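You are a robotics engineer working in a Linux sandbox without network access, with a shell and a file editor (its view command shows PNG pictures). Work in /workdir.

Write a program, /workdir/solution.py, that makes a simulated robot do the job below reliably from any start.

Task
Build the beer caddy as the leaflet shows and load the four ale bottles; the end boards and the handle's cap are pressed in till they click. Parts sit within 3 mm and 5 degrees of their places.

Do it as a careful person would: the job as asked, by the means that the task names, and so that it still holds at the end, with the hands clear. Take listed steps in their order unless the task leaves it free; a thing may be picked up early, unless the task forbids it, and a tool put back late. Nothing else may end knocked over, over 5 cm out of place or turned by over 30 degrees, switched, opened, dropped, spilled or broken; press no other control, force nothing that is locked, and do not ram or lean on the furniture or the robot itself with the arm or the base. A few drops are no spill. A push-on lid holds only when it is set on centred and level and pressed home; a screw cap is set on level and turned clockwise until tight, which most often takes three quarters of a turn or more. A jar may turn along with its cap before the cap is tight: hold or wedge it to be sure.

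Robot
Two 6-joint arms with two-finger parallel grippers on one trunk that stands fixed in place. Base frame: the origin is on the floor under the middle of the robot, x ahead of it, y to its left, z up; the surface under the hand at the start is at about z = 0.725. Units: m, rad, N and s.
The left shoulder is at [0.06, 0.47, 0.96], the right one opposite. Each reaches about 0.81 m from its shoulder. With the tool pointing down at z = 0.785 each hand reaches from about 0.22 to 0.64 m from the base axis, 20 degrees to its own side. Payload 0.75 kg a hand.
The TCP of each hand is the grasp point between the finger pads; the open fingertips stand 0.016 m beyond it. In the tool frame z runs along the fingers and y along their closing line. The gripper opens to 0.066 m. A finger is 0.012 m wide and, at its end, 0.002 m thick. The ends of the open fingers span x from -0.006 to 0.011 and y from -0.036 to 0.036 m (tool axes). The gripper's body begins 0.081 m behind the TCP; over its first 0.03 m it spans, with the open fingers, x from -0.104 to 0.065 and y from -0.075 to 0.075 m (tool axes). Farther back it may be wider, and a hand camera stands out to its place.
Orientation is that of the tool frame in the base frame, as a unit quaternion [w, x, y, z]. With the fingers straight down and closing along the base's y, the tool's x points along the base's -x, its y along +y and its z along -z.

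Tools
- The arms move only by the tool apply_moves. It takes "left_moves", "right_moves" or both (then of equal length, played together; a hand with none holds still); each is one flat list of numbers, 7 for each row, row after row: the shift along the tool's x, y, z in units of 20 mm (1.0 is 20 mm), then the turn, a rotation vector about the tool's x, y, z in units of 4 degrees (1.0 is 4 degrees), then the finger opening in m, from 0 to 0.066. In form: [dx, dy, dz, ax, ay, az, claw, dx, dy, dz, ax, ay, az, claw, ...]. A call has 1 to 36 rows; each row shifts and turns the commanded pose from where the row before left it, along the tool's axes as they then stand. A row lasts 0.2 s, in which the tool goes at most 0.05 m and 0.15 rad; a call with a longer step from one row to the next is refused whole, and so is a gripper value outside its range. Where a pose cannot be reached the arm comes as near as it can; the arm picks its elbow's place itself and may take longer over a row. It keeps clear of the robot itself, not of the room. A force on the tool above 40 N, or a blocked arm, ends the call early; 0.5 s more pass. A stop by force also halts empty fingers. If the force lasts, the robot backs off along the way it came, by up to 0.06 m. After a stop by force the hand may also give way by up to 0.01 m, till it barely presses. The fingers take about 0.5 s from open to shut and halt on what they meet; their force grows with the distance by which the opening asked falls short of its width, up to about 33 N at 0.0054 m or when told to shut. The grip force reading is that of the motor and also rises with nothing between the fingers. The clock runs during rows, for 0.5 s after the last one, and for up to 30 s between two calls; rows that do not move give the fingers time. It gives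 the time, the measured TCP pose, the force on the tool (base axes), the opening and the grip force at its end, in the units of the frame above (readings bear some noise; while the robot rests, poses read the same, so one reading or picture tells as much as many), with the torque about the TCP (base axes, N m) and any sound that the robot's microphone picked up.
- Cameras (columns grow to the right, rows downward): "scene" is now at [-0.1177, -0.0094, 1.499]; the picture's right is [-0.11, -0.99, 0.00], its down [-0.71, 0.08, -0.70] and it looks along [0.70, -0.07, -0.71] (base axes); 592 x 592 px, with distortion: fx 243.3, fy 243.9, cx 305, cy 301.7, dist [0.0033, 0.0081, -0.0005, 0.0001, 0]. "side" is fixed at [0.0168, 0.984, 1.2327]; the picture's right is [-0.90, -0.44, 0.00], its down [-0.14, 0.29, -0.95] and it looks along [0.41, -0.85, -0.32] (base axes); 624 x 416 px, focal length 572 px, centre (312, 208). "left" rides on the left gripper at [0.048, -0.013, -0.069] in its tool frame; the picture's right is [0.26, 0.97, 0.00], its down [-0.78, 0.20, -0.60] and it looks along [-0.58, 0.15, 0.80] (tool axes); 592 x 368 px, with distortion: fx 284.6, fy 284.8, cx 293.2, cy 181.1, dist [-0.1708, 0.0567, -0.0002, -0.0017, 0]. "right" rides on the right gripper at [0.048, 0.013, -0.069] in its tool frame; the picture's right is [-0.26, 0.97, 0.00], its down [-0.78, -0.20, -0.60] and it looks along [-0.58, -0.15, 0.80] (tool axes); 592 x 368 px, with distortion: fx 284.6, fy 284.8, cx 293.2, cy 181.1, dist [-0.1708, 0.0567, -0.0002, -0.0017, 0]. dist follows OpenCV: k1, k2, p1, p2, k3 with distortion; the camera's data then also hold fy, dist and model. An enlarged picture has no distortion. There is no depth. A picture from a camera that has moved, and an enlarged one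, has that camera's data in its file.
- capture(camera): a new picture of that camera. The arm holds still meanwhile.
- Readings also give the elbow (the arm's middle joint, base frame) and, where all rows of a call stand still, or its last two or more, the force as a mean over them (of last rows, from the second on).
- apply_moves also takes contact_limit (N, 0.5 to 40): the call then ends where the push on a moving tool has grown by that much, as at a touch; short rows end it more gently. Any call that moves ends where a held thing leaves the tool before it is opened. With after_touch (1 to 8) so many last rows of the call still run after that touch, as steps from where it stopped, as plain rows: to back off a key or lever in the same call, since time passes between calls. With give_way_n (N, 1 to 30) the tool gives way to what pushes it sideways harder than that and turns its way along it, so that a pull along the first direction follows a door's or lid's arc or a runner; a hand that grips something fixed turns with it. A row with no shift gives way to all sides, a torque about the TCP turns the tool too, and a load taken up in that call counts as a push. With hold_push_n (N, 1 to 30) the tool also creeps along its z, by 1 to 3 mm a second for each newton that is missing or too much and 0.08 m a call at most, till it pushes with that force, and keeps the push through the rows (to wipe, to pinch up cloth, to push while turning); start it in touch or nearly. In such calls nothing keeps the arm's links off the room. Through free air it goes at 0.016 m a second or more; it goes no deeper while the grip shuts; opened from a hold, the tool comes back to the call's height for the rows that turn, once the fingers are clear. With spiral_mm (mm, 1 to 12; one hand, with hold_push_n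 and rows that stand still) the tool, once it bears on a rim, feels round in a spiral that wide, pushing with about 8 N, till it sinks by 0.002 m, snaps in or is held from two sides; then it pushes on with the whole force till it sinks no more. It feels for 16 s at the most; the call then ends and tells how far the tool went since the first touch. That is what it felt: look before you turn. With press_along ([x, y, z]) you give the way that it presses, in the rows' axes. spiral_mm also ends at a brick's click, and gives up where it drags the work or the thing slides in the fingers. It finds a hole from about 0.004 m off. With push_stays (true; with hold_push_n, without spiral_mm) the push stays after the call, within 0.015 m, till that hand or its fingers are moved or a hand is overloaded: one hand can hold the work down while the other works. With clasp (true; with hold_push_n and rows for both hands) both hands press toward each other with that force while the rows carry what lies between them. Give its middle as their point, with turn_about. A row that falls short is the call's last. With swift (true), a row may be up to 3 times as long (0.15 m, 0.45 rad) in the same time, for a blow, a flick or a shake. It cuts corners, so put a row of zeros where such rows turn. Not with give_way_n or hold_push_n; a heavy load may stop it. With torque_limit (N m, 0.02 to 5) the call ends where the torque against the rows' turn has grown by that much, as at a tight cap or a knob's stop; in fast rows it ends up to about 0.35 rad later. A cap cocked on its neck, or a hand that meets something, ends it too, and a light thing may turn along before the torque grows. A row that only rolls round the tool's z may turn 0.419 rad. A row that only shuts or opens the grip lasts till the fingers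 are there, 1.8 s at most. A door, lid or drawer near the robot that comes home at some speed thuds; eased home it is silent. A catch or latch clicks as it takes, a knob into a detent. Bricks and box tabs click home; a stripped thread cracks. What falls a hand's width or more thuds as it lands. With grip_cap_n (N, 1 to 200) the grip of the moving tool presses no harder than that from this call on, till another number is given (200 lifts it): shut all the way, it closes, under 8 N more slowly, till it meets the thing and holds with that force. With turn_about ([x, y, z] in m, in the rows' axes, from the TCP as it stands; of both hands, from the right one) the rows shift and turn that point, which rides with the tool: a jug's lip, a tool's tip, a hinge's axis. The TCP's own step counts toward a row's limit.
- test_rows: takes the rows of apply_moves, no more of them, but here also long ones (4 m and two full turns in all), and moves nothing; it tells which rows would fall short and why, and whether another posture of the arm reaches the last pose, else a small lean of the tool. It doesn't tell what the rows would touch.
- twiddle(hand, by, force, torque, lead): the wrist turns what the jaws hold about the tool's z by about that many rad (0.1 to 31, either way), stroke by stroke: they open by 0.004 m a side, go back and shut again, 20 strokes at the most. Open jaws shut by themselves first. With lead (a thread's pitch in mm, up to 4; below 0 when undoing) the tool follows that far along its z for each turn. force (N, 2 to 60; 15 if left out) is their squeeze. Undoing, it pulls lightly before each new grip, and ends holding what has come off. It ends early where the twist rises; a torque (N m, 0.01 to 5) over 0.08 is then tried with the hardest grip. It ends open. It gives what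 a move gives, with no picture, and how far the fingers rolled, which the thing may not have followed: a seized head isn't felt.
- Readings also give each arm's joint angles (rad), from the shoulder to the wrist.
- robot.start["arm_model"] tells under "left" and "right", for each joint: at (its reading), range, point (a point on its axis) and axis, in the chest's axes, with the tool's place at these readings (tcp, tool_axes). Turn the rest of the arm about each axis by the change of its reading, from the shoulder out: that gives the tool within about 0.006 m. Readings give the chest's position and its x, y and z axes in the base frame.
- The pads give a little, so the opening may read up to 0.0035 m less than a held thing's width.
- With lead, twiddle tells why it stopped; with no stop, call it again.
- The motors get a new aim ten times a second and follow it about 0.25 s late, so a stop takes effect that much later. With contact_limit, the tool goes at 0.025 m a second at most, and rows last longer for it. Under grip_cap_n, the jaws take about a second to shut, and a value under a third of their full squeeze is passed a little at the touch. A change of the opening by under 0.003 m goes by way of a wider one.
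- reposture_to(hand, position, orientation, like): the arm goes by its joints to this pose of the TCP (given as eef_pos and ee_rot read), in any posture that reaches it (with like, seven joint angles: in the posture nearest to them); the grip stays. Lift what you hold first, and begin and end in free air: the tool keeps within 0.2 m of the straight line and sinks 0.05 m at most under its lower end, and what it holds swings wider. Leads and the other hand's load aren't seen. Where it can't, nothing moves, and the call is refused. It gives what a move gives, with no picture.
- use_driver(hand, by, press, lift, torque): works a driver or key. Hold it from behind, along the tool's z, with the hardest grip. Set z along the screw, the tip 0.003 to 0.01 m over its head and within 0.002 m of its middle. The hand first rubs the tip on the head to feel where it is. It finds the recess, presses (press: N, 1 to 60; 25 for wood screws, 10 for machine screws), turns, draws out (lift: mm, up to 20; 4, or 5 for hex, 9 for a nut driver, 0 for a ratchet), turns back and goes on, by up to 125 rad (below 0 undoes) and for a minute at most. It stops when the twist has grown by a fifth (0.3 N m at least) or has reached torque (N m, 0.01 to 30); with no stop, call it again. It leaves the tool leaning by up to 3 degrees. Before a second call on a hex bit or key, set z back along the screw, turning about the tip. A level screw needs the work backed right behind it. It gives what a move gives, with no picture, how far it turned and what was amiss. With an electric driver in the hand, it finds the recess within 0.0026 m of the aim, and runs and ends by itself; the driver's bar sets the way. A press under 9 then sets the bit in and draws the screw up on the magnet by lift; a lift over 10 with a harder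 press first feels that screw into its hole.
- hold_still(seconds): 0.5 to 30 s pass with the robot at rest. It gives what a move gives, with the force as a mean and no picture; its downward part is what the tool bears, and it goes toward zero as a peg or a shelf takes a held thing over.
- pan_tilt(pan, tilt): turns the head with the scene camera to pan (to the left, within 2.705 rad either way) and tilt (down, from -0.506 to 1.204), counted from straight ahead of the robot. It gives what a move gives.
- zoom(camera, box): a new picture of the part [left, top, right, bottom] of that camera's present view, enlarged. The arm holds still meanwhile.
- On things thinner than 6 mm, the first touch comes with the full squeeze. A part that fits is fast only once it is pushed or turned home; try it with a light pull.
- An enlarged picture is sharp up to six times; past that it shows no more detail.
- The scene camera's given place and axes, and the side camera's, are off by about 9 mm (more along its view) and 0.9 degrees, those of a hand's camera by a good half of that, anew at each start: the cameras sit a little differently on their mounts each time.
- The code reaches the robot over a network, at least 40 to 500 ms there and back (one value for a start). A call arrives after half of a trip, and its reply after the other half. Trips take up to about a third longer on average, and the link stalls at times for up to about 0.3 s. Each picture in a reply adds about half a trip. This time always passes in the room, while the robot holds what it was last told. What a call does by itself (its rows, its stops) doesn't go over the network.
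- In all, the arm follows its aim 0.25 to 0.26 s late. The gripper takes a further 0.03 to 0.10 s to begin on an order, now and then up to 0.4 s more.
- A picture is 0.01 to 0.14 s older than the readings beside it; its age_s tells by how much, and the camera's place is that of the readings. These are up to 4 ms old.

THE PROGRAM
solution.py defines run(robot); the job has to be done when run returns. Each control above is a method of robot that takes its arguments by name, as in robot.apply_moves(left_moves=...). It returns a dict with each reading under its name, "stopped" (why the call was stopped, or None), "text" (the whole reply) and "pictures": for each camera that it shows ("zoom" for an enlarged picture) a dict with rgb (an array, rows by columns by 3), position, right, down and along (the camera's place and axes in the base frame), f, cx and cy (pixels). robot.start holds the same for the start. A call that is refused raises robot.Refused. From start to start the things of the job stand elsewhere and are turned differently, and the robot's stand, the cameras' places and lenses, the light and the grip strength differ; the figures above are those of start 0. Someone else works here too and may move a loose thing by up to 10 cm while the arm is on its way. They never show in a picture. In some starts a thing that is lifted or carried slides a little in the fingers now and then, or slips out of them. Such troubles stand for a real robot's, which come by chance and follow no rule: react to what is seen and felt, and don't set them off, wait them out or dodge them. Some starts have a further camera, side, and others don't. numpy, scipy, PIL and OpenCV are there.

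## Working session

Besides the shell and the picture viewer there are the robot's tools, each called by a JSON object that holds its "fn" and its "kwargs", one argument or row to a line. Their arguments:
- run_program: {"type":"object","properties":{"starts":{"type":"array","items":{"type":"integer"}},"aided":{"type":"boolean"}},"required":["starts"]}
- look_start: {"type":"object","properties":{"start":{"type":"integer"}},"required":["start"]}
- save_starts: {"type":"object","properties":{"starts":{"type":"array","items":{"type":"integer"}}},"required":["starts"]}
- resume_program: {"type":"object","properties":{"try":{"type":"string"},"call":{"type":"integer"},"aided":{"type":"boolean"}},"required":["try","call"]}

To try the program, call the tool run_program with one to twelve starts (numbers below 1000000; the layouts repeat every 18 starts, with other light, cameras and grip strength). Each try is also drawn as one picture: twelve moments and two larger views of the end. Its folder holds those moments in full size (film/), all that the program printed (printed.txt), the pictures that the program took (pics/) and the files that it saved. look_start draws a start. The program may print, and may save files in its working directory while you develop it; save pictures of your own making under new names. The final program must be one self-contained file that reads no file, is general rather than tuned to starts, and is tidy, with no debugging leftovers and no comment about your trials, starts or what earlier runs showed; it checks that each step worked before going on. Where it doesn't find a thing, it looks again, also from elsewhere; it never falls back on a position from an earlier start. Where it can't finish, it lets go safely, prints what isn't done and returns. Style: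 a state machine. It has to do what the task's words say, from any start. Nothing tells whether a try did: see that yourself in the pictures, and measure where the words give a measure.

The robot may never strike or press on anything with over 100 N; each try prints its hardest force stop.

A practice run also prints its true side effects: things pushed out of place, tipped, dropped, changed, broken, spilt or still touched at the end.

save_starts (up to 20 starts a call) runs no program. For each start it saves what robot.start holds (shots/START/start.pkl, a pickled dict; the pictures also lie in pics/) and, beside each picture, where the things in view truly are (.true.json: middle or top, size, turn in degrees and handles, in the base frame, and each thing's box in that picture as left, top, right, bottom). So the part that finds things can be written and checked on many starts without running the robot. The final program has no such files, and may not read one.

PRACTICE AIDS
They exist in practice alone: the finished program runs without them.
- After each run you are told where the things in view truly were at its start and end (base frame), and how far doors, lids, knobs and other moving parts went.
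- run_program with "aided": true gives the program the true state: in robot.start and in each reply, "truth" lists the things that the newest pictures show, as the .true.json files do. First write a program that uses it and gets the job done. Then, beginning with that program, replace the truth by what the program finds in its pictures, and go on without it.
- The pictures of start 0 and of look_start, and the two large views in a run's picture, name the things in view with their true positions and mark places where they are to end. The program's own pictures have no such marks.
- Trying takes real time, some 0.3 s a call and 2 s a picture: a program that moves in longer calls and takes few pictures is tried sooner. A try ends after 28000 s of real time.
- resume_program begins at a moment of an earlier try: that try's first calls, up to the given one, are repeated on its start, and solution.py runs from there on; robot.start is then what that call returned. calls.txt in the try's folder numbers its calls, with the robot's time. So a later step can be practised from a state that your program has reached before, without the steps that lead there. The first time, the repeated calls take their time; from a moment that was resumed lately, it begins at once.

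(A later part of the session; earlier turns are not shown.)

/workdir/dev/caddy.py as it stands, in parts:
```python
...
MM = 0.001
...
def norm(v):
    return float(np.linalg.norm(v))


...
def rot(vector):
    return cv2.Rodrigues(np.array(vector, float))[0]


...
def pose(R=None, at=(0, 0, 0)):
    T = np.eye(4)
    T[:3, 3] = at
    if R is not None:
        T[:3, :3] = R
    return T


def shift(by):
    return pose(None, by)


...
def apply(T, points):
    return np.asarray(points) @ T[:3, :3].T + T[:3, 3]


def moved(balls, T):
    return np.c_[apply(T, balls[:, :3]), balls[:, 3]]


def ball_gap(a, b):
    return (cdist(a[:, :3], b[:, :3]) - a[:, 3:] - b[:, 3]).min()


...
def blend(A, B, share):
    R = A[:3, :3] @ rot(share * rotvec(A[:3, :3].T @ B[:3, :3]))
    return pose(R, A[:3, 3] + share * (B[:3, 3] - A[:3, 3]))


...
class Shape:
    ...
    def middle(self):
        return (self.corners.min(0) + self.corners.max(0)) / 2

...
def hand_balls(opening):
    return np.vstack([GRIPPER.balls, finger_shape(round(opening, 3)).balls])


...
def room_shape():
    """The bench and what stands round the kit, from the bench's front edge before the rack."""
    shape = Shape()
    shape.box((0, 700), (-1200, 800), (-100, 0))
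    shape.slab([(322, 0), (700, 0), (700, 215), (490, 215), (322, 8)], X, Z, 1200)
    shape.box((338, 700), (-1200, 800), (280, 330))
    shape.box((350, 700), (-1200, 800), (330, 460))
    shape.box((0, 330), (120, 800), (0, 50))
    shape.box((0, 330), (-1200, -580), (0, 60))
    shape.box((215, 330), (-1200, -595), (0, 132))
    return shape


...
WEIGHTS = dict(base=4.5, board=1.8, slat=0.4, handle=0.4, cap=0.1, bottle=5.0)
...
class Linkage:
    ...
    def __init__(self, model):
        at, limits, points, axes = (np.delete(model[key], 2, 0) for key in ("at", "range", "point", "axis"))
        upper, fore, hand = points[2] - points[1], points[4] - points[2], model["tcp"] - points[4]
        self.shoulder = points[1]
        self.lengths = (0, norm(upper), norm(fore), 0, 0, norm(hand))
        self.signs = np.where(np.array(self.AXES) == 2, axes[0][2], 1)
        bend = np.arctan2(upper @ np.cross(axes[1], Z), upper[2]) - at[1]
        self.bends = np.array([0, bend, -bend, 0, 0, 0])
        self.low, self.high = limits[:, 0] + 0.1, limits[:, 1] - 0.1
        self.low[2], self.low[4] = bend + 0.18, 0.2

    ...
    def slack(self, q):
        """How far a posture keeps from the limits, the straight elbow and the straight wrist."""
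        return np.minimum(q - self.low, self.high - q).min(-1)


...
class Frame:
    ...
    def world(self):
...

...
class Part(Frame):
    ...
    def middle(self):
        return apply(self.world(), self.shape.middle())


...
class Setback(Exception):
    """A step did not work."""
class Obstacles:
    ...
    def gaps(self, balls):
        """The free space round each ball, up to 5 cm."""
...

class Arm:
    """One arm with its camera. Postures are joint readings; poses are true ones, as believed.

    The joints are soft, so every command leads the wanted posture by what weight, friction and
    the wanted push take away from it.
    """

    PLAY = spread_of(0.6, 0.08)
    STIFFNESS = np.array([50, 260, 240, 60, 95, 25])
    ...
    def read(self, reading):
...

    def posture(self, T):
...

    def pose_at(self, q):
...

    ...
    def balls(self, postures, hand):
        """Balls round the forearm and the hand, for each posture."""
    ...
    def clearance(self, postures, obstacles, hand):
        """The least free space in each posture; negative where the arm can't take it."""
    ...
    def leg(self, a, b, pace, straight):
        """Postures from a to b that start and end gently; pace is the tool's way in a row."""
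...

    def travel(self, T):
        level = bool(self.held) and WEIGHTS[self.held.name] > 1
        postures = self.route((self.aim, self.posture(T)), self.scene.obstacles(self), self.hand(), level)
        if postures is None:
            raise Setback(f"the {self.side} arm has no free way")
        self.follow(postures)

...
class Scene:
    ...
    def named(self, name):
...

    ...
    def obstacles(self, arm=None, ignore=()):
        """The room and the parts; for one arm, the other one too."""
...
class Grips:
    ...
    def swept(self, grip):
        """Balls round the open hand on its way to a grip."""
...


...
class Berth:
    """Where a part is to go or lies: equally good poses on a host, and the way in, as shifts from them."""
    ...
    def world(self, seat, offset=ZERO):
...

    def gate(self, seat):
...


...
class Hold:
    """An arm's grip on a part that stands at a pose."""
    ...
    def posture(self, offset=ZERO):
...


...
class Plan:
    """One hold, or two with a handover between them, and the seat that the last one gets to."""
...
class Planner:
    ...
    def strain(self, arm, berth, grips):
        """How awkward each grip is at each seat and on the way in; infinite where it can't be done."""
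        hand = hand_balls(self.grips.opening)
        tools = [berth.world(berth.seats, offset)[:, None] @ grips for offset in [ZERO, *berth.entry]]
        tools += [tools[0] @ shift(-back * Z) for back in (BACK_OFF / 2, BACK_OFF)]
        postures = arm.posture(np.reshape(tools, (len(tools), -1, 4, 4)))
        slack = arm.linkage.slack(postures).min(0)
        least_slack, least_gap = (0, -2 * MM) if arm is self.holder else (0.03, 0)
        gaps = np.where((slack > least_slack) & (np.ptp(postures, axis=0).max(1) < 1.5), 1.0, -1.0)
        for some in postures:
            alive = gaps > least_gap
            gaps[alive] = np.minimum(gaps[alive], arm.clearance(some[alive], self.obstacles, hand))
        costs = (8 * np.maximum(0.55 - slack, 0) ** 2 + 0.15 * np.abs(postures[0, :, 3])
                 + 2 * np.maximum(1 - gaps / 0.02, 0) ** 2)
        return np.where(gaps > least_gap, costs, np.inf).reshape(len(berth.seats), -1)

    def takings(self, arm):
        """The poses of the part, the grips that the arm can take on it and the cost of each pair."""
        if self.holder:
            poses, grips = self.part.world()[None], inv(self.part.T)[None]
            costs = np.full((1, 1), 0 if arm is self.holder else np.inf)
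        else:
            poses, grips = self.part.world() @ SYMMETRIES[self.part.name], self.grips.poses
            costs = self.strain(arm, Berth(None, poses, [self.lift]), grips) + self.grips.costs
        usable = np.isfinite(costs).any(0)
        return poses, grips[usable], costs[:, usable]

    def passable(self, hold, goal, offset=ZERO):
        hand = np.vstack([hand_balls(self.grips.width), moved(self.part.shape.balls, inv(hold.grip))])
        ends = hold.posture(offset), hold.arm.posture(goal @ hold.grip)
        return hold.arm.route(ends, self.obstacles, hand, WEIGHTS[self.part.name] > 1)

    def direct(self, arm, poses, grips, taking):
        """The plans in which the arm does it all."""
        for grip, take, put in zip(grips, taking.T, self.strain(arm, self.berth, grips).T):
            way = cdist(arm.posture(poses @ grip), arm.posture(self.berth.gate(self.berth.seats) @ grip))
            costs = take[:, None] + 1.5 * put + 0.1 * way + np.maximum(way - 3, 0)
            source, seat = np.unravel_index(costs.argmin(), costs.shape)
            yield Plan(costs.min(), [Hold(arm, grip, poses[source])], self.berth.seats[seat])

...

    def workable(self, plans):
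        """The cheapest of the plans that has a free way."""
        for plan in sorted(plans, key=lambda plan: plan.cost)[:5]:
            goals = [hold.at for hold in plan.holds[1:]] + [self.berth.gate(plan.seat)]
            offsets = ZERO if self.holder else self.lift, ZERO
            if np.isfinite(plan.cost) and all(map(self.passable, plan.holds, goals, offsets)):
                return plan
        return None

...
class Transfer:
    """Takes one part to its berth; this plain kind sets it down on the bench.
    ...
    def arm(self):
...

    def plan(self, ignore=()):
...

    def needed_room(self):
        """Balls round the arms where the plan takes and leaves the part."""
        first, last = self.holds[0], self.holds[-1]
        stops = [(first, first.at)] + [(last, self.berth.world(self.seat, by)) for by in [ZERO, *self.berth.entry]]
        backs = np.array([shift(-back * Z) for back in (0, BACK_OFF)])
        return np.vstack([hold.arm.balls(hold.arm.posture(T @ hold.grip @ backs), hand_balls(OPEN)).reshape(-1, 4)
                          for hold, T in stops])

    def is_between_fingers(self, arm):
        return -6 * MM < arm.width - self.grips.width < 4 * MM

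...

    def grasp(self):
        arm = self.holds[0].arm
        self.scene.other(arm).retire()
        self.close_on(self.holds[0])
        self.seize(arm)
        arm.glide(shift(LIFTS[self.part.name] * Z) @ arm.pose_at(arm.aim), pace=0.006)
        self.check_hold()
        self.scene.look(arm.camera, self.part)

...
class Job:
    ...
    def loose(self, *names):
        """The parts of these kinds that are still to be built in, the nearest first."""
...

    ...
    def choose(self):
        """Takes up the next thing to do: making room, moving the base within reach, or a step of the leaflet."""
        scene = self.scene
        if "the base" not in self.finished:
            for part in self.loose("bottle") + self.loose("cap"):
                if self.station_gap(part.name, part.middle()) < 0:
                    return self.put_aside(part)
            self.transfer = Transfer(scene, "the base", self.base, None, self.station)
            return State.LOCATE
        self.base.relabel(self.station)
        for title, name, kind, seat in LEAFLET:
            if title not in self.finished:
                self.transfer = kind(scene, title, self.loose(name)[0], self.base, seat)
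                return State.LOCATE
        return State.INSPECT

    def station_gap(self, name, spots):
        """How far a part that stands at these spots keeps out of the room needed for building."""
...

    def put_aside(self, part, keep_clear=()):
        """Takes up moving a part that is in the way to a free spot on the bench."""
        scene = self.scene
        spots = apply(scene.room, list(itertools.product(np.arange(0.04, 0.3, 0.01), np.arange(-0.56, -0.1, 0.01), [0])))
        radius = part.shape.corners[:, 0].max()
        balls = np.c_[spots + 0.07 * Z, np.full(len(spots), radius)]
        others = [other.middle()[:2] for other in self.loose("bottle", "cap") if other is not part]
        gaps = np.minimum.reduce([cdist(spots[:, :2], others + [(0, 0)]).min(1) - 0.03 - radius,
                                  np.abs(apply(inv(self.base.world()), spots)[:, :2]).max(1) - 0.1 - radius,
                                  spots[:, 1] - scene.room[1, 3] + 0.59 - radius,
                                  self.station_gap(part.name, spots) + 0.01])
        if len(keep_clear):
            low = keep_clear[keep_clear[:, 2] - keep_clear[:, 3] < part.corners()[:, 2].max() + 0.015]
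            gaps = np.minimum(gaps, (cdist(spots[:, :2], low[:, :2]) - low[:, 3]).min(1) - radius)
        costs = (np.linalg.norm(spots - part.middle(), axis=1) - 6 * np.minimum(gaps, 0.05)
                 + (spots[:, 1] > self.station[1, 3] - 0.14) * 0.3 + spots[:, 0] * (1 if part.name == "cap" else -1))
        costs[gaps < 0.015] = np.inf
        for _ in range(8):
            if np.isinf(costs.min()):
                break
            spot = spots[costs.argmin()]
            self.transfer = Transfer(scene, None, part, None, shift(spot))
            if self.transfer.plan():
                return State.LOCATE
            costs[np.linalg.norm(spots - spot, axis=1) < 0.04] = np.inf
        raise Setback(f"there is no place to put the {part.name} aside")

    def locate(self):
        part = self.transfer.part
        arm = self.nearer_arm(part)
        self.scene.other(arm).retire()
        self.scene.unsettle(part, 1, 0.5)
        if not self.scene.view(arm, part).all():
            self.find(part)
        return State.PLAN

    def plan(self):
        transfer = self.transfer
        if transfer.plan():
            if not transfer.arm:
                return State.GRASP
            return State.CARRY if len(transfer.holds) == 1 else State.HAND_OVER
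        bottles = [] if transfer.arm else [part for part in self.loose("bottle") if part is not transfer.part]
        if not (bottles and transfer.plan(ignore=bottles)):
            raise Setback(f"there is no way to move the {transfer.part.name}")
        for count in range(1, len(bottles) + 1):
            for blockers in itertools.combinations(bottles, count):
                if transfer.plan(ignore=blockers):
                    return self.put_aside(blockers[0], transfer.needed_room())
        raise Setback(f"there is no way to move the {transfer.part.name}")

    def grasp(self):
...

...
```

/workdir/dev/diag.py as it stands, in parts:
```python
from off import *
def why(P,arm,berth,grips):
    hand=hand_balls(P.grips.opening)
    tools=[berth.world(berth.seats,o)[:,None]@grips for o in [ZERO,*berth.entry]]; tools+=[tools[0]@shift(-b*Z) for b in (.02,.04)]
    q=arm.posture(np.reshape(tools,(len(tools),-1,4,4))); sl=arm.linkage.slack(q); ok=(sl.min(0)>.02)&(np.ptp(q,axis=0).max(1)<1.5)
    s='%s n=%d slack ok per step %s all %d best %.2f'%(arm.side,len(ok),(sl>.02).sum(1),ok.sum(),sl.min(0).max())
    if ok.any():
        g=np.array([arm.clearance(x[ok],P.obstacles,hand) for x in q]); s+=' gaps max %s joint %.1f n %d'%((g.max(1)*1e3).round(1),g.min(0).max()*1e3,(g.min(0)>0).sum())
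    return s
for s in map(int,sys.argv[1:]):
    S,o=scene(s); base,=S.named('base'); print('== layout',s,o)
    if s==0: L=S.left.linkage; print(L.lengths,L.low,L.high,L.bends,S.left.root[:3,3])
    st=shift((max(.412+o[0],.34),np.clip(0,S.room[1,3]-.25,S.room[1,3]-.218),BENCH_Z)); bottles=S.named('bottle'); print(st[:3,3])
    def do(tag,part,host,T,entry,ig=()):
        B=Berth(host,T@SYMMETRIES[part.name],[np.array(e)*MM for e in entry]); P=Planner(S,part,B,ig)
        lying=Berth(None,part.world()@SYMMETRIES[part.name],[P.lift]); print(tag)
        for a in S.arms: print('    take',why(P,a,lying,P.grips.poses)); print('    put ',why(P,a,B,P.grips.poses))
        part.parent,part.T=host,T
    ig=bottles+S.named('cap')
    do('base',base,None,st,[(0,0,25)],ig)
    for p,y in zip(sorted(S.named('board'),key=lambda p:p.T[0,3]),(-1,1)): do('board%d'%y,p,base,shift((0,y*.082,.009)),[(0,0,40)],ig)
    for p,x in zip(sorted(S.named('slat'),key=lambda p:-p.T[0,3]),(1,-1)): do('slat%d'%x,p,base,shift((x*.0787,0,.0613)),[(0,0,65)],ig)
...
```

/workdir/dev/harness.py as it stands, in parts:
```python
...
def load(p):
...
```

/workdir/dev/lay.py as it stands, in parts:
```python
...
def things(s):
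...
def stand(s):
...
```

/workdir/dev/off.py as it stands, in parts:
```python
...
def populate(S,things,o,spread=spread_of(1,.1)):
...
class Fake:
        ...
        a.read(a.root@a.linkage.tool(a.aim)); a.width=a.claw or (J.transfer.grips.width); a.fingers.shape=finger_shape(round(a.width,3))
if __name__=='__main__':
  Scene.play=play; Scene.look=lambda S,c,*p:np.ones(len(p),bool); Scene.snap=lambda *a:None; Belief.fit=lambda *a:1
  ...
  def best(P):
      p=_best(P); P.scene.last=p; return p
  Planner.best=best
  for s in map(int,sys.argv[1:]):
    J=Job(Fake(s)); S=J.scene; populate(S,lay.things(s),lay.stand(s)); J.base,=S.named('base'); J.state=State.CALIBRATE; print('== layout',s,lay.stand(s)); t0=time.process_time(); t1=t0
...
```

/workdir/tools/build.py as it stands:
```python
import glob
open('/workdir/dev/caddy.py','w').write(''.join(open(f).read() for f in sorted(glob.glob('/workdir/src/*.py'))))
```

```bash
cd /workdir/dev; python3 - <<'EOF'
s=open('off.py').read()
s=s.replace("if __name__=='__main__':",'''def why(P,arm,berth,grips):
    hand=hand_balls(P.grips.opening)
    tools=[berth.world(berth.seats,o)[:,None]@grips for o in [ZERO,*berth.entry]]; tools+=[tools[0]@shift(-b*Z) for b in (.02,.04)]
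    q=arm.posture(np.reshape(tools,(len(tools),-1,4,4))); sl=arm.linkage.slack(q); ok=(sl.min(0)>.03)&(np.ptp(q,axis=0).max(1)<1.5)
    s='%s n=%d slack ok per step %s all %d best %.2f'%(arm.side,len(ok),(sl>.03).sum(1),ok.sum(),sl.min(0).max())
    if ok.any():
        g=np.array([arm.clearance(x[ok],P.obstacles,hand) for x in q]); s+=' gaps max %s joint %.1f n %d'%((g.max(1)*1e3).round(1),g.min(0).max()*1e3,(g.min(0)>0).sum())
    return s
def explain(P):
    print('   no plan for',P.part.name,P.part.middle(),'->',P.berth.world(P.berth.seats[0])[:3,3],'held' if P.holder else '')
    for a in P.scene.arms:
        if not P.holder: print('    take',why(P,a,Berth(None,P.part.world()@SYMMETRIES[P.part.name],[P.lift]),P.grips.poses))
        print('    put ',why(P,a,P.berth,P.grips.poses))
_route=Arm.route
def route(a,ends,ob,hand,level):
    r=_route(a,ends,ob,hand,level)
    if r is None: print('    no route',a.side,*ends,*[a.pose_at(q)[:3,3] for q in ends],ob.gaps(a.balls(np.array(ends),hand)).min(1)*1e3)
    return r
Arm.route=route
if __name__=='__main__':''',1).replace("P.scene.last=p; return p","P.scene.last=p\n      if not p and os.environ.get('V'): explain(P)\n      return p")
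open('off.py','w').write(s)
EOF
export V=1; (timeout 500 python3 off.py 0 7 > /tmp/o1.txt 2>&1 &  timeout 500 python3 off.py 14 16 > /tmp/o2.txt 2>&1; wait); cat /tmp/o1.txt /tmp/o2.txt | cut -c1-190 | grep -v cost | awk '!/no route/{n=0} /no route/{n++} n<3'
```

```text
== layout 0 [0. 0.]
    no route left [0.13 0.33 1.84 1.32 0.8  0.42] [ 0.21  0.79  1.03  0.54  1.24 -1.5 ] [0.53 0.27 0.94] [0.6  0.26 0.88] [39.44  6.5 ]
GRASP: the left arm has no free way
  sim 200 cpu 5 2
== layout 7 [0. 0.]
   no plan for cap [ 0.47 -0.18  0.73] -> [ 0.41 -0.11  0.92] 
    take left n=288 slack ok per step [0 0 0 0] all 0 best -0.27
    put  left n=288 slack ok per step [0 0 0 0] all 0 best -0.18
    take right n=288 slack ok per step [207 218 208 207] all 204 best 0.39 gaps max [-4.8 -3.  -4.   1.5] joint -4.8 n 0
    put  right n=288 slack ok per step [242 242 234 229] all 227 best 0.74 gaps max [ 7.  13.6 19.8 30.8] joint 6.9 n 16
    no route right [ 1.03  0.25  1.9  -0.96  1.2   2.02] [ 0.77  0.76  1.03 -0.66  0.66  0.89] [ 0.39 -0.22  0.94] [ 0.6  -0.05  0.94] [30.   16.93]
    no route right [ 0.97  0.21  1.86 -0.78  1.15  1.85] [ 0.69  0.8   0.88 -0.15  0.78  0.24] [ 0.39 -0.22  0.94] [ 0.6  -0.05  0.94] [30.   16.88]
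   no plan for bottle [ 0.39 -0.22  0.86] -> [ 0.6  -0.05  0.72] held
    put  left n=672 slack ok per step [26 36 58 60] all 25 best 0.15 gaps max [42.3 39.2 48.1 49.1] joint 35.3 n 15
    put  right n=672 slack ok per step [131 130 148 156] all 119 best 0.36 gaps max [49.8 49.3 47.  48.4] joint 39.2 n 46
PLAN: there is no way to move the bottle
  sim 489 cpu 11 6
== layout 14 [ 0.05 -0.05]
   no plan for board [0.62 0.13 0.84] -> [0.46 0.01 0.73] 
    take left n=240 slack ok per step [0 0 0 8] all 0 best -0.03
    put  left n=240 slack ok per step [108 102 108 108] all 102 best 0.38 gaps max [50. 50. 50. 50.] joint 50.0 n 96
    take right n=240 slack ok per step [0 0 0 0] all 0 best -0.18
    put  right n=240 slack ok per step [102  98 102 102] all 98 best 0.34 gaps max [50. 50. 50. 50.] joint 50.0 n 92
   no plan for board [0.62 0.13 0.84] -> [0.46 0.01 0.73] 
    take left n=240 slack ok per step [0 0 0 8] all 0 best -0.03
    put  left n=240 slack ok per step [108 102 108 108] all 102 best 0.38 gaps max [50. 50. 50. 50.] joint 50.0 n 96
    take right n=240 slack ok per step [0 0 0 0] all 0 best -0.18
    put  right n=240 slack ok per step [102  98 102 102] all 98 best 0.34 gaps max [50. 50. 50. 50.] joint 50.0 n 92
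PLAN: there is no way to move the board
  sim 252 cpu 4 2
== layout 16 [0.   0.15]
    no route right [ 1.06  0.82  0.87  0.32  0.62 -0.43] [ 0.73  0.65  1.18 -0.83  0.77  1.18] [0.37 0.16 0.96] [ 0.6  -0.12  0.96] [19.   18.19]
    no route right [ 1.13  0.96  0.56 -0.07  0.93  0.11] [ 0.65  0.65  1.16 -0.38  0.72  0.59] [0.37 0.17 0.94] [ 0.6  -0.12  0.94] [18.68 16.93]
   no plan for bottle [0.37 0.17 0.86] -> [ 0.6  -0.12  0.72] held
    put  left n=672 slack ok per step [ 0  0  0 20] all 0 best -0.12
    put  right n=672 slack ok per step [200 195 203 202] all 190 best 0.46 gaps max [34.1 35.1 43.9 50. ] joint 30.6 n 80
PLAN: there is no way to move the bottle
  sim 87 cpu 5 0
```

```bash
cd /workdir/dev; cat > q5.py <<'EOF'
from off import *
for s in (14,13):
    J=Job(Fake(s)); S=J.scene; populate(S,lay.things(s),lay.stand(s)); a=S.left; a.slop=0
    p=max(S.named('board'),key=lambda p:p.T[0,3]); print(p.T[:3,3],p.T[:3,0],S.robot.start['arm_model']['left']['range'])
    G=GRIPS['board'].poses; q=a.posture(p.T@G); sl=a.linkage.slack(q); ob=S.obstacles(ignore=S.named('board'))
    for i in np.argsort(-sl)[:10]: print((G[i,:3,3]*1e3).round(),G[i,:3,2],q[i],sl[i].round(2),ob.gaps(a.balls(q[i:i+1],hand_balls(.028))).min()*1e3)
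EOF
python3 q5.py
```

```text
[0.62 0.13 0.73] [0.09 1.   0.  ] [[-3.05433, 3.05433], [-1.81514, 1.22173], [0.0, 0.0], [0.03491, 3.10669], [-3.05433, 3.05433], [-1.8326, 2.19911], [-3.05433, 3.05433]]
[ 11.   0. 157.] [-0.87  0.   -0.5 ] [ 0.26  1.15  0.54  1.06  1.36 -1.59] -0.03 20.002301216125485
[ 24.   0. 142.] [-0.87  0.   -0.5 ] [ 0.24  1.16  0.59  1.07  1.35 -1.65] -0.03 18.869276523590084
[ 13.   0. 153.] [-0.87  0.   -0.5 ] [0.26 1.16 0.55 1.06 1.36 1.53] -0.03 19.766982078552243
[ 44.   0. 110.] [-0.71  0.   -0.71] [0.26 1.16 0.55 0.79 1.35 1.59] -0.04 19.868846416473385
[ 26.   0. 138.] [-0.87  0.   -0.5 ] [0.23 1.16 0.6  1.07 1.35 1.48] -0.04 18.633957386016842
[ 40.   0. 114.] [-0.71  0.   -0.71] [ 0.26  1.16  0.54  0.79  1.36 -1.53] -0.04 20.201678752899166
[ 27.   0. 138.] [-0.71  0.   -0.71] [0.29 1.17 0.44 0.78 1.4  1.68] -0.04 21.350498676300045
[  1.   0. 158.] [-0.87  0.   -0.5 ] [0.27 1.17 0.51 1.06 1.36 1.57] -0.05 20.812864780426022
[ -1.   0. 162.] [-0.87  0.   -0.5 ] [ 0.28  1.17  0.49  1.05  1.36 -1.55] -0.05 21.048183917999264
[ 23.   0. 142.] [-0.71  0.   -0.71] [ 0.29  1.17  0.41  0.78  1.42 -1.44] -0.05 21.683331012725827
[0.59 0.15 0.73] [0. 1. 0.] [[-3.05433, 3.05433], [-1.81514, 1.22173], [0.0, 0.0], [0.03491, 3.10669], [-3.05433, 3.05433], [-1.8326, 2.19911], [-3.05433, 3.05433]]
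[ 14.   0. 153.] [-0.71  0.   -0.71] [0.3  0.86 0.99 0.83 1.16 1.58] 0.26 17.00001525878906
[ 10.   0. 157.] [-0.71  0.   -0.71] [ 0.31  0.86  0.98  0.82  1.16 -1.55] 0.26 17.00001525878906
[ 23.   0. 142.] [-0.71  0.   -0.71] [ 0.29  0.86  1.03  0.84  1.15 -1.61] 0.26 17.00001525878906
[ 27.   0. 138.] [-0.71  0.   -0.71] [0.28 0.86 1.04 0.84 1.14 1.52] 0.26 17.00001525878906
[  2.   0. 158.] [-0.71  0.   -0.71] [0.32 0.87 0.96 0.82 1.16 1.61] 0.25 17.00001525878906
[ -2.   0. 162.] [-0.71  0.   -0.71] [ 0.33  0.87  0.94  0.81  1.17 -1.51] 0.25 17.00001525878906
[ 11.   0. 157.] [-0.87  0.   -0.5 ] [ 0.25  0.88  1.08  1.15  1.17 -1.81] 0.24 17.00001525878906
[ 27.   0. 139.] [-0.5   0.   -0.87] [0.35 0.88 0.89 0.52 1.22 1.77] 0.24 17.00001525878906
[ -1.   0. 162.] [-0.87  0.   -0.5 ] [ 0.27  0.88  1.06  1.14  1.16 -1.78] 0.24 17.00001525878906
[ 13.   0. 153.] [-0.87  0.   -0.5 ] [0.25 0.89 1.09 1.15 1.17 1.32] 0.24 17.00001525878906
```

```bash
cd /workdir; cat > tools/ed.py <<'EOF'
def sub(name,a,b,n=1):
    import glob; path=name if '/' in name else glob.glob('/workdir/src/%s*'%name)[0]
    s=open(path).read(); assert a in s,(path,a); open(path,'w').write(s.replace(a,b,n))
def between(name,a,b,new):
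    """replace from a up to (not including) b"""
    import glob; path=name if '/' in name else glob.glob('/workdir/src/%s*'%name)[0]
    s=open(path).read(); i=s.index(a); j=s.index(b,i+1) if b else len(s); open(path,'w').write(s[:i]+new+s[j:])
import atexit,os; atexit.register(lambda:os.system('python3 /workdir/tools/build.py'))
EOF
cd tools; python3 - <<'EOF'
from ed import *
sub('d','limits[:, 0] + 0.1, limits[:, 1] - 0.1','limits[:, 0] + 0.08, limits[:, 1] - 0.08')
sub('d','self.low[2], self.low[4] = bend + 0.18, 0.2','self.high[1], self.low[2], self.low[4] = limits[1, 1], bend + 0.18, 0.2')
between('f','    def route(','    def travel(','')
sub('f','''        level = bool(self.held) and WEIGHTS[self.held.name] > 1
        postures = self.route((self.aim, self.posture(T)), self.scene.obstacles(self), self.hand(), level)
''','''        postures = Route(self, (self.aim, self.posture(T)), self.scene.obstacles(self), self.hand(), self.held).find()
''')
sub('f','''class Arm:''','''class Route:
    """A free way between two postures: random trees grow from both till they meet.

    Near its ends the way may be as tight as the ends are. A heavy load is kept level.
    """

    def __init__(self, arm, ends, obstacles, hand, load):
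        self.arm, self.ends, self.obstacles, self.hand = arm, np.array(ends), obstacles, hand
        self.level, self.random = bool(load) and WEIGHTS[load.name] > 1, arm.scene.belief.random
        self.anchors = arm.balls(self.ends, hand)
        self.tight = np.minimum(obstacles.gaps(self.anchors) - 3 * MM, 6 * MM)
        self.least_slack, self.margin = min(arm.linkage.slack(self.ends).min() - 0.01, 0), 0

    def advance(self, a, b):
        """The free postures at the start of the leg from a to b, and whether that is all of it."""
        fine = self.arm.leg(a, b, 0.018, self.level)
        sound = (self.arm.linkage.slack(fine) > self.least_slack) & (np.abs(np.diff([a, *fine], axis=0)).max(1) < 0.25)
        for first in range(0, len(fine), 12):
            balls = self.arm.balls(fine[first:first + 12], self.hand)
            away = np.linalg.norm(balls[:, None] - self.anchors, axis=3)
            needed = np.minimum((self.tight + 0.12 * away).min(1), self.margin)
            free = sound[first:first + 12] & (self.obstacles.gaps(balls) >= needed).all(1)
            if not free.all():
                return fine[:first + free.argmin()], False
        return fine, True

    def sample(self, tree, scatter):
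        """A posture near the tree or near the straight way."""
        random = self.random
        for _ in range(30):
            a, b = self.arm.pose_at(np.array([tree[random.integers(len(tree))][-1], self.ends[random.integers(2)]]))
            T = blend(a, b, random.uniform() ** 2) @ shift(-random.uniform(0, 0.08) * Z * (random.uniform() < 0.3))
            T[:3, :3] = rot(random.normal(0, 4 * scatter * random.uniform(), 3) * (Z if self.level else 1)) @ T[:3, :3]
            T[:3, 3] += scatter * (random.normal(size=3) * random.uniform() + random.uniform(0, 2) * Z)
            q = self.arm.posture(T)
            if self.arm.linkage.slack(q) > 0.05:
                break
        return q

    def extend(self, tree, goal):
        """Grows the tree, a list of ways from its root, toward a posture; tells whether it got there."""
        way = tree[np.argmin(np.square(np.array([way[-1] for way in tree]) - goal) @ [4, 4, 2, 1, 1, 0.5])]
        free, arrived = self.advance(way[-1], goal)
        if arrived or len(free) > 3:
            tree.append(way + [goal if arrived else free[-2]])
        return arrived

    def shortened(self, way):
        corners = [way.pop(0)]
        while way:
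            farthest = next((k for k in range(len(way) - 1, 0, -1) if self.advance(corners[-1], way[k])[1]), 0)
            corners.append(way[farthest])
            way = way[farthest + 1:]
        return corners

    def find(self):
        trees = [[self.ends[0]]], [[self.ends[1]]]
        for count in range(700):
            self.margin = np.interp(count, (60, 300), (0.022, 0.009))
            tree, other = trees[::(-1) ** count]
            size = len(tree)
            if count:
                self.extend(tree, self.sample(tree, np.interp(count, (0, 150), (0.04, 0.14))))
            if (not count or len(tree) > size) and self.extend(other, tree[-1][-1]):
                corners = self.shortened(trees[0][-1] + trees[1][-1][-2::-1])
                pace = 0.02 if self.level else 0.03
                legs = [self.arm.leg(a, b, pace, self.level) for a, b in zip(corners, corners[1:])]
                return [*np.vstack(legs), self.ends[1], self.ends[1]]
        return None


class Arm:''')
sub('i','return hold.arm.route(ends, self.obstacles, hand, WEIGHTS[self.part.name] > 1)','return Route(hold.arm, ends, self.obstacles, hand, self.part).find()')
sub('i','costs = self.strain(arm, Berth(None, poses, [self.lift]), grips) + self.grips.costs','costs = 0.7 * self.strain(arm, Berth(None, poses, [self.lift]), grips) + self.grips.costs')
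sub('k','''        costs = (np.linalg.norm(spots - part.middle(), axis=1) - 6 * np.minimum(gaps, 0.05)
                 + (spots[:, 1] > self.station[1, 3] - 0.14) * 0.3 + spots[:, 0] * (1 if part.name == "cap" else -1))
        costs[gaps < 0.015] = np.inf''','''        costs = (np.linalg.norm(spots - part.middle(), axis=1) - 6 * np.minimum(gaps, 0.05)
                 + spots[:, 0] * (1 if part.name == "cap" else -1))
        costs[(gaps < 0.015) | (spots[:, 1] > self.station[1, 3] - 0.14)] = np.inf''')
between('/workdir/dev/off.py','_route=','if __name__','''_find=Route.find
def find(R):
    t=time.process_time(); r=_find(R); t=time.process_time()-t
    if r is None or t>1.5 or len(r)>130: print('    route',r and len(r),'%.1fs'%t,R.arm.side,*R.ends,*[R.arm.pose_at(q)[:3,3] for q in R.ends],R.tight.min(1)*1e3+3)
    return r
Route.find=find
''')
EOF
cd ../dev; (timeout 550 python3 off.py 0 7 8 11 2 > /tmp/o1.txt 2>&1 &  timeout 550 python3 off.py 14 16 4 9 6 > /tmp/o2.txt 2>&1; wait); head -15 /tmp/o1.txt; cat /tmp/o1.txt /tmp/o2.txt | cut -c1-190 | grep -v '^  the' | awk '!/ route/{n=0} / route/{n++} n<3'
```

```text
== layout 0 [0. 0.]
  the base r[-2 -2 30] z[ 0.2  0.3 -0.9] cost 1.9 cpu 2
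    route None 2.9s left [0.18 0.61 1.4  1.15 1.2  1.27] [ 1.29  1.15  0.42 -1.03  1.33 -1.71] [0.55 0.21 0.95] [ 0.4  -0.11  0.93] [9. 9.]
    route None 2.9s left [0.18 0.61 1.4  1.15 1.2  1.27] [ 1.29  1.15  0.42 -1.03  1.33 -1.71] [0.55 0.21 0.95] [ 0.4  -0.11  0.93] [9. 9.]
    route None 3.0s left [0.15 0.62 1.43 1.16 1.2  1.22] [ 1.31  1.12  0.54 -1.05  1.3  -1.63] [0.55 0.22 0.93] [ 0.39 -0.1   0.91] [9. 9.]
    route None 2.9s left [0.15 0.62 1.43 1.16 1.2  1.22] [ 1.31  1.12  0.54 -1.05  1.3  -1.63] [0.55 0.22 0.93] [ 0.39 -0.1   0.91] [9. 9.]
    route None 3.3s left [0.18 0.61 1.4  0.87 1.13 1.38] [ 1.29  1.16  0.42 -0.77  1.37 -1.77] [0.55 0.24 0.9 ] [ 0.37 -0.11  0.88] [9. 9.]
  the right end board l[ 44   0 110] z[-0.7  0.  -0.7] > r[  3   0 161] z[ 0.3  0.  -1. ] cost 3.5 cpu 17
  the left end board l[ 40   0 113] z[-0.5  0.  -0.9] cost 2.5 cpu 1
  the back slat l[ 0 60 35] z[ 0.  -0.6 -0.8] > r[ 0 -4 33] z[ 0.   0.3 -0.9] cost 6.3 cpu 1
  the front slat l[ 0  3 33] z[ 0.  -0.2 -1. ] cost 1.6 cpu 1
  the handle l[ 0  4 -3] z[ 0. -1.  0.] cost 3.4 cpu 1
  the handle's cap r[ 0 -9 15] z[ 0.   0.8 -0.6] cost 4.6 cpu 1
  the back left bottle r[  0  -1 205] z[ 0.   0.6 -0.8] cost 1.6 cpu 1
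  the back right bottle r[  0   0 205] z[ 0.   0.5 -0.9] cost 1.2 cpu 2
== layout 0 [0. 0.]
    route None 2.9s left [0.18 0.61 1.4  1.15 1.2  1.27] [ 1.29  1.15  0.42 -1.03  1.33 -1.71] [0.55 0.21 0.95] [ 0.4  -0.11  0.93] [9. 9.]
    route None 2.9s left [0.18 0.61 1.4  1.15 1.2  1.27] [ 1.29  1.15  0.42 -1.03  1.33 -1.71] [0.55 0.21 0.95] [ 0.4  -0.11  0.93] [9. 9.]
  sim 794 cpu 28 11
== layout 7 [0. 0.]
    route None 2.9s left [0.17 0.61 1.39 1.14 1.21 1.27] [ 1.29  1.12  0.49 -1.04  1.31 -1.68] [0.55 0.21 0.95] [ 0.4  -0.1   0.93] [9. 9.]
    route None 2.9s left [0.17 0.61 1.39 1.14 1.21 1.27] [ 1.29  1.12  0.49 -1.04  1.31 -1.68] [0.55 0.21 0.95] [ 0.4  -0.1   0.93] [9. 9.]
PLAN: there is no place to put the bottle aside
  sim 420 cpu 16 6
== layout 8 [-0.05 -0.05]
  aside bottle[ 0.55 -0.39] r[  0  -5 186] z[ 0.   0.6 -0.8] cost 0.6 cpu 2
  aside bottle[ 0.55 -0.22] r[  0  -5 187] z[ 0.   0.5 -0.9] cost 0.5 cpu 1
  sim 889 cpu 13 11
== layout 11 [0.  0.1]
  aside bottle[ 0.36 -0.15] r[  0   1 190] z[ 0.   0.3 -0.9] cost 0.3 cpu 2
PLAN: there is no place to put the bottle aside
  sim 423 cpu 6 6
== layout 2 [0. 0.]
  aside bottle[ 0.6  -0.22] r[  0  -5 187] z[ 0.   0.5 -0.9] cost 0.5 cpu 2
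    route None 3.0s left [0.18 0.51 1.57 1.18 1.17 1.19] [ 1.29  1.1   0.53 -1.04  1.3  -1.66] [0.52 0.21 0.95] [ 0.4  -0.1   0.93] [9. 9.]
    route None 3.0s left [0.18 0.51 1.57 1.18 1.17 1.19] [ 1.29  1.1   0.53 -1.04  1.3  -1.66] [0.52 0.21 0.95] [ 0.4  -0.1   0.93] [9. 9.]
  sim 789 cpu 37 11
== layout 14 [ 0.05 -0.05]
  aside cap[ 0.4  -0.27] r[ 0 -4 19] z[ 0.   0.2 -1. ] cost 3.8 cpu 2
    route None 3.1s left [0.26 1.12 0.43 0.78 1.47 1.71] [ 1.13  0.7   1.3  -0.89  0.97 -1.54] [0.62 0.18 0.9 ] [0.42 0.01 0.88] [9. 9.]
    route None 3.1s left [0.26 1.12 0.43 0.78 1.47 1.71] [ 1.13  0.7   1.3  -0.89  0.97 -1.54] [0.62 0.18 0.9 ] [0.42 0.01 0.88] [9. 9.]
PLAN: there is no way to move the handle
  sim 497 cpu 29 5
== layout 16 [0.   0.15]
  aside bottle[ 0.6  -0.12] r[  0  -2 204] z[ 0.   0.8 -0.6] cost 1.0 cpu 2
  aside cap[ 0.35 -0.05] r[ 0 -6 19] z[ 0.   0.3 -0.9] cost 4.5 cpu 1
  sim 832 cpu 11 11
== layout 4 [-0.1   0.15]
  aside bottle[ 0.5 -0.1] r[  0  -5 187] z[ 0.   0.5 -0.9] cost 0.5 cpu 2
  aside cap[ 0.25 -0.1 ] r[ 0 -3 20] z[ 0.  0. -1.] cost 3.1 cpu 0
  sim 829 cpu 12 11
== layout 9 [-0.05  0.1 ]
  aside bottle[ 0.47 -0.16] r[  0   1 190] z[ 0.   0.3 -0.9] cost 0.4 cpu 1
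  sim 766 cpu 13 11
== layout 6 [-0.05  0.  ]
  aside bottle[ 0.55 -0.29] r[  0  -5 187] z[ 0.   0.5 -0.9] cost 0.4 cpu 2
  aside bottle[ 0.55 -0.2 ] r[  0  -5 187] z[ 0.   0.5 -0.9] cost 0.4 cpu 1
    route None 3.4s left [0.23 0.39 1.67 0.9  1.07 1.35] [ 1.34  1.    0.64 -0.78  1.36 -1.69] [0.48 0.23 0.93] [ 0.34 -0.1   0.91] [9. 9.]
    route None 3.4s left [0.23 0.39 1.67 0.9  1.07 1.35] [ 1.34  1.    0.64 -0.78  1.36 -1.69] [0.48 0.23 0.93] [ 0.34 -0.1   0.91] [9. 9.]
  sim 857 cpu 40 11
```

```bash
cd /workdir/tools; python3 - <<'EOF'
from ed import *
sub('b','shape.box((0, 330), (120, 800), (0, 50))','shape.box((45, 330), (130, 800), (0, 47))')
sub('i','''        costs = (8 * np.maximum(0.55 - slack, 0) ** 2 + 0.15 * np.abs(postures[0, :, 3])
                 + 2 * np.maximum(1 - gaps / 0.02, 0) ** 2)''','''        costs = (8 * np.maximum(0.55 - slack, 0) ** 2 + 15 * np.maximum(0.2 - slack, 0)
                 + 0.15 * np.abs(postures[0, :, 3]) + 2 * np.maximum(1 - gaps / 0.02, 0) ** 2)''')
between('i','    def direct(','    def workable(','''    def transit(self, arm, starts, goals, grips):
        """What it costs to carry the part from each start to each goal with each grip."""
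        change = arm.posture(starts[:, None] @ grips)[:, None] - arm.posture(goals[:, None] @ grips)
        return 0.1 * np.linalg.norm(change, axis=3) + 5 * np.maximum(np.abs(change[..., 3] + change[..., 5]) - 3, 0)

    def direct(self, arm, poses, grips, taking):
        """The plans in which the arm does it all."""
        seats = self.berth.seats
        costs = (taking[:, None] + self.transit(arm, poses, self.berth.gate(seats), grips)
                 + 1.5 * self.strain(arm, self.berth, grips))
        for grip, cost in zip(grips, np.moveaxis(costs, 2, 0)):
            start, seat = np.unravel_index(cost.argmin(), cost.shape)
            yield Plan(cost.min(), [Hold(arm, grip, poses[start])], seats[seat])

    def meetings(self):
        """Upright poses of the part in free air between the arms."""
        random, shape = self.scene.belief.random, self.part.shape
        upright = self.berth.world(self.berth.seats[0])[:3, :3]
        poses = np.array([pose(rot(random.uniform(0, 2 * np.pi) * Z) @ upright,
                               random.uniform((0.22, -0.06, 0.9), (0.38, 0.06, 1.06))) @ shift(-shape.middle())
                          for _ in range(300)])
        room = self.obstacles.gaps(np.array([moved(shape.balls, T) for T in poses])).min(1)
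        return Berth(None, poses[np.argsort(-np.minimum(room, 0.04), kind="stable")[:60]], [])

    def relayed(self, giver, poses, grips, taking):
        """The best plans in which the giver hands the part to the other arm."""
        taker, meeting, seats, plans = self.scene.other(giver), self.meetings(), self.berth.seats, []
        putting = 1.5 * self.strain(taker, self.berth, self.grips.poses) + 2 * self.grips.costs
        usable = np.isfinite(putting).any(0)
        if not usable.any():
            return plans
        seconds = self.grips.poses[usable]
        giving = (taking[:, None] + self.transit(giver, poses, meeting.seats, grips)
                  + 0.5 * self.strain(giver, meeting, grips))
        getting = (putting[:, None, usable] + self.transit(taker, self.berth.gate(seats), meeting.seats, seconds)
                   + 0.5 * self.strain(taker, meeting, seconds))
        passing = giving.min(0)[:, :, None] + getting.min(0)[:, None]
        costs = passing.min(0) + self.HANDOVER_COST
        for depth, least in ((0, 0.025), (-0.04, 0.06), (-0.1, 0.09)):
            costs[cdist(grips @ [0, 0, depth, 1], seconds @ [0, 0, depth, 1]) < least] = np.inf
        for first, second in zip(*np.unravel_index(np.argsort(costs, None)[:400], costs.shape)):
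            if np.isinf(costs[first, second]) or len(plans) == 20:
                break
            gap = ball_gap(self.grips.swept(grips[first]), self.grips.swept(seconds[second]))
            if gap > 0.006:
                place = passing[:, first, second].argmin()
                holds = [Hold(giver, grips[first], poses[giving[:, place, first].argmin()]),
                         Hold(taker, seconds[second], meeting.seats[place])]
                plans.append(Plan(costs[first, second] + 100 * max(0.016 - gap, 0), holds,
                                  seats[getting[:, place, second].argmin()]))
        return plans

''')
between('j','    def needed_room(','    def is_between','')
between('k','    def put_aside(','    def locate(','''    def free_spots(self, part):
        """Spots on the bench, to the right of the station, where the part could wait; the best first."""
        room, radius = self.scene.room, part.shape.corners[:, 0].max()
        spots = apply(room, list(itertools.product(np.arange(0.045, 0.3, 0.01), np.arange(-0.56, -0.1, 0.01), [0])))
        gaps = np.min([np.abs(apply(inv(self.base.world()), spots)[:, :2]).max(1) - 0.1 - radius,
                       spots[:, 1] - room[1, 3] + 0.59 - radius,
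                       self.station_gap(part.name, spots) + 0.015,
                       *(np.linalg.norm((spots - other.middle())[:, :2], axis=1) - 0.03 - radius
                         for other in self.loose("bottle", "cap") if other is not part)], 0)
        ways = np.linalg.norm((spots - part.middle())[:, :2], axis=1)
        costs = ways - 6 * np.minimum(gaps, 0.05) + spots[:, 0] * (1 if part.name == "cap" else -1)
        costs[(gaps < 0.015) | (ways < 0.04) | (spots[:, 1] > self.station[1, 3] - 0.09)] = np.inf
        while np.isfinite(costs.min()):
            spot = spots[costs.argmin()]
            costs[np.linalg.norm(spots - spot, axis=1) < 0.035] = np.inf
            yield shift(spot)

    def put_aside(self, part, helps=lambda: True):
        """Takes up moving the part to a free spot where that helps; tells whether there is one."""
        was = part.T
        for spot in itertools.islice(self.free_spots(part), 14):
            part.T = spot
            useful = helps()
            part.T = was
            transfer = Transfer(self.scene, None, part, None, spot)
            if useful and transfer.plan():
                self.transfer = transfer
                return True
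        return False

''')
sub('k','''                if self.station_gap(part.name, part.middle()) < 0:
                    return self.put_aside(part)
''','''                if self.station_gap(part.name, part.middle()) < -0.005:
                    if not self.put_aside(part):
                        raise Setback(f"there is no place to put the {part.name} aside")
                    return State.LOCATE
''')
between('k','        bottles = [] if transfer.arm','    def grasp(','''        bottles = [part for part in self.loose("bottle") if part is not transfer.part]
        if bottles and not transfer.arm and transfer.plan(ignore=bottles):
            for count in range(1, len(bottles) + 1):
                for first, *others in itertools.permutations(bottles, count):
                    if transfer.plan([first, *others]) and self.put_aside(first, lambda: transfer.plan(others)):
                        return State.LOCATE
        raise Setback(f"there is no way to move the {transfer.part.name}")

''')
EOF
cd ../dev; export V=1; (timeout 550 python3 off.py 0 7 11 1 3 5 10 > /tmp/o1.txt 2>&1 &  timeout 550 python3 off.py 14 6 12 13 15 17 > /tmp/o2.txt 2>&1; wait);  cat /tmp/o1.txt /tmp/o2.txt | cut -c1-190 | grep -v '^  the [bfr]'  | awk '!/ route/{n=0} / route/{n++} n<3' | awk '/no plan for cap/{k=5} k-->0{next} 1'
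```

```text
== layout 0 [0. 0.]
    route None 3.3s left [0.18 0.61 1.4  0.87 1.13 1.38] [ 1.29  1.16  0.42 -0.77  1.37 -1.77] [0.55 0.24 0.9 ] [ 0.37 -0.11  0.88] [9. 9.]
  the left end board l[ 40   0 114] z[-0.7  0.  -0.7] cost 2.2 cpu 1
  the handle l[ 0  4 -4] z[ 0.  -1.   0.2] cost 3.1 cpu 1
  the handle's cap r[ 0 -9 15] z[ 0.   0.8 -0.6] cost 4.6 cpu 1
  sim 792 cpu 16 11
== layout 7 [0. 0.]
    route None 3.3s left [0.17 0.62 1.39 0.87 1.14 1.38] [ 1.29  1.12  0.49 -0.77  1.34 -1.75] [0.55 0.24 0.9 ] [ 0.37 -0.1   0.88] [9. 9.]
  the left end board l[ 40   0 113] z[-0.5  0.  -0.9] cost 2.2 cpu 1
  the handle l[ 0  4 -4] z[ 0.  -1.   0.2] cost 3.1 cpu 1
  aside bottle[ 0.6  -0.11] r[  0  -1 190] z[ 0.   0.6 -0.8] cost 0.6 cpu 1
  the handle's cap r[ 0 -3 20] z[ 0.  0. -1.] cost 2.8 cpu 1
  sim 824 cpu 16 11
== layout 11 [0.  0.1]
  aside bottle[ 0.35 -0.15] r[  0   1 190] z[ 0.   0.3 -0.9] cost 0.3 cpu 2
  the left end board l[ 40   0 114] z[-0.7  0.  -0.7] cost 1.8 cpu 1
  the handle l[ 0  5 -5] z[ 0.  -0.9  0.3] cost 3.2 cpu 0
  aside bottle[ 0.49 -0.19] r[  0   1 190] z[ 0.   0.3 -0.9] cost 0.3 cpu 1
  the handle's cap r[ 0 -8 16] z[ 0.   0.6 -0.8] cost 4.3 cpu 2
  sim 784 cpu 14 11
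== layout 1 [-0.05 -0.05]
  aside cap[ 0.3  -0.21] r[ 0 -7 17] z[ 0.   0.5 -0.9] cost 4.1 cpu 2
  the left end board l[ 40   0 114] z[-0.7  0.  -0.7] cost 1.8 cpu 1
  the handle l[ 0  4 -3] z[ 0. -1.  0.] cost 3.2 cpu 1
  aside bottle[ 0.56 -0.16] r[  0  -5 187] z[ 0.   0.5 -0.9] cost 0.5 cpu 1
  the handle's cap r[ 0 -6 19] z[ 0.   0.3 -0.9] cost 3.1 cpu 1
  sim 900 cpu 12 11
== layout 3 [-0.05  0.05]
  aside bottle[ 0.56 -0.16] r[  0  -5 186] z[ 0.   0.6 -0.8] cost 0.4 cpu 2
  the left end board l[ 41   0 115] z[-1.   0.  -0.3] cost 5.6 cpu 2
  the handle l[ 0  4 -3] z[ 0. -1.  0.] cost 3.3 cpu 1
  the handle's cap r[ 0 -8 16] z[ 0.   0.6 -0.8] cost 3.3 cpu 0
    route None 1.6s right [ 0.67  0.19  1.71 -0.06  0.9   0.18] [ 0.93  0.57  0.82 -0.14  1.44  0.4 ] [ 0.43 -0.19  0.96] [ 0.42 -0.03  1.05] [9. 9.]
CARRY: the right arm has no free way
  sim 578 cpu 11 8
== layout 5 [-0.05  0.05]
  aside bottle[ 0.56 -0.26] r[  0  -5 187] z[ 0.   0.5 -0.9] cost 0.5 cpu 2
  the left end board l[  3   0 160] z[ 0.  0. -1.] cost 1.3 cpu 1
  the handle l[ 0  4 -3] z[ 0. -1.  0.] cost 3.5 cpu 0
  the handle's cap r[ 0  3 20] z[ 0.  0. -1.] cost 5.3 cpu 1
    route 36 1.6s right [ 0.63  0.18  1.72 -0.05  0.89  0.13] [ 0.92  0.55  0.85 -0.14  1.42  0.4 ] [ 0.44 -0.2   0.96] [ 0.42 -0.03  1.05] [9. 9.]
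  sim 750 cpu 14 11
== layout 10 [-0.05  0.05]
  aside bottle[ 0.56 -0.24] r[  0  -1 190] z[ 0.   0.6 -0.8] cost 0.6 cpu 2
  aside bottle[ 0.54 -0.15] r[  0  -4 188] z[ 0.   0.3 -0.9] cost 0.3 cpu 0
  the left end board l[-40   0 114] z[ 0.7  0.  -0.7] cost 1.8 cpu 1
  the handle l[ 0  4 -3] z[ 0. -1.  0.] cost 3.5 cpu 1
  the handle's cap r[ 0 -4 19] z[ 0.   0.2 -1. ] cost 4.2 cpu 1
    route None 1.6s right [ 0.48  0.04  1.91  0.02  0.85 -0.05] [ 0.92  0.55  0.85 -0.14  1.42  0.4 ] [ 0.43 -0.27  0.96] [ 0.42 -0.03  1.05] [9. 9.]
  sim 812 cpu 14 11
== layout 14 [ 0.05 -0.05]
  aside cap[ 0.4  -0.26] r[ 0 -4 19] z[ 0.   0.2 -1. ] cost 3.8 cpu 2
  the left end board l[ 24   0 142] z[-0.9  0.  -0.5] cost 5.1 cpu 1
  the handle l[ 0  4 -3] z[ 0. -1.  0.] cost 3.8 cpu 1
  the handle's cap r[ 0 -9 15] z[ 0.   0.8 -0.6] cost 4.4 cpu 1
  sim 850 cpu 13 11
== layout 6 [-0.05  0.  ]
  aside bottle[ 0.56 -0.28] r[  0  -5 187] z[ 0.   0.5 -0.9] cost 0.4 cpu 2
  aside bottle[ 0.56 -0.19] r[  0  -5 187] z[ 0.   0.5 -0.9] cost 0.4 cpu 1
  the left end board l[-40   0 114] z[ 0.7  0.  -0.7] cost 1.8 cpu 1
  the handle l[ 0  4 -3] z[ 0. -1.  0.] cost 3.3 cpu 1
  the handle's cap r[ 0 -4 19] z[ 0.   0.2 -1. ] cost 2.9 cpu 1
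  sim 837 cpu 14 11
== layout 12 [-0.05  0.  ]
  aside bottle[ 0.47 -0.32] r[  0   1 190] z[ 0.   0.3 -0.9] cost 0.3 cpu 2
  the left end board l[ 40   0 114] z[-0.7  0.  -0.7] cost 1.8 cpu 1
  the handle l[ 0  4 -3] z[ 0. -1.  0.] cost 3.3 cpu 1
  the handle's cap r[ 0 -4 20] z[ 0.   0.6 -0.8] cost 6.3 cpu 1
  sim 790 cpu 11 11
== layout 13 [ 0.   -0.05]
  aside cap[ 0.35 -0.26] r[ 0 -4 19] z[ 0.   0.2 -1. ] cost 3.6 cpu 2
  the left end board l[ 40   0 114] z[-0.7  0.  -0.7] cost 2.0 cpu 1
  the handle l[ 0  4 -4] z[ 0.  -1.   0.2] cost 3.1 cpu 1
  the handle's cap r[ 0 -8 16] z[ 0.   0.6 -0.8] cost 4.2 cpu 1
  sim 825 cpu 12 11
== layout 15 [0.  0.1]
  aside bottle[ 0.6  -0.14] r[  0  -5 187] z[ 0.   0.5 -0.9] cost 0.5 cpu 3
  aside bottle[ 0.53 -0.14] r[  0   1 190] z[ 0.   0.3 -0.9] cost 0.3 cpu 0
  aside cap[ 0.35 -0.14] r[ 0  3 20] z[ 0.  0. -1.] cost 3.6 cpu 0
  the left end board l[ 40   0 114] z[-0.7  0.  -0.7] cost 1.9 cpu 1
  the handle l[ 0  4 -4] z[ 0.  -1.   0.2] cost 3.1 cpu 1
  the handle's cap r[ 0 -4 20] z[ 0.   0.6 -0.8] cost 7.2 cpu 1
  sim 855 cpu 12 11
== layout 17 [-0.1  0. ]
  aside cap[ 0.26 -0.22] r[ 0 -4 19] z[ 0.   0.2 -1. ] cost 3.5 cpu 1
    route None 0.7s left [ 0.76  0.11  1.95 -0.36  0.75  0.13] [ 0.16  0.65  1.69  1.44  1.33 -2.32] [0.4  0.21 0.93] [0.48 0.21 0.9 ] [9.  6.5]
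GRASP: the left arm has no free way
  sim 206 cpu 4 2
```

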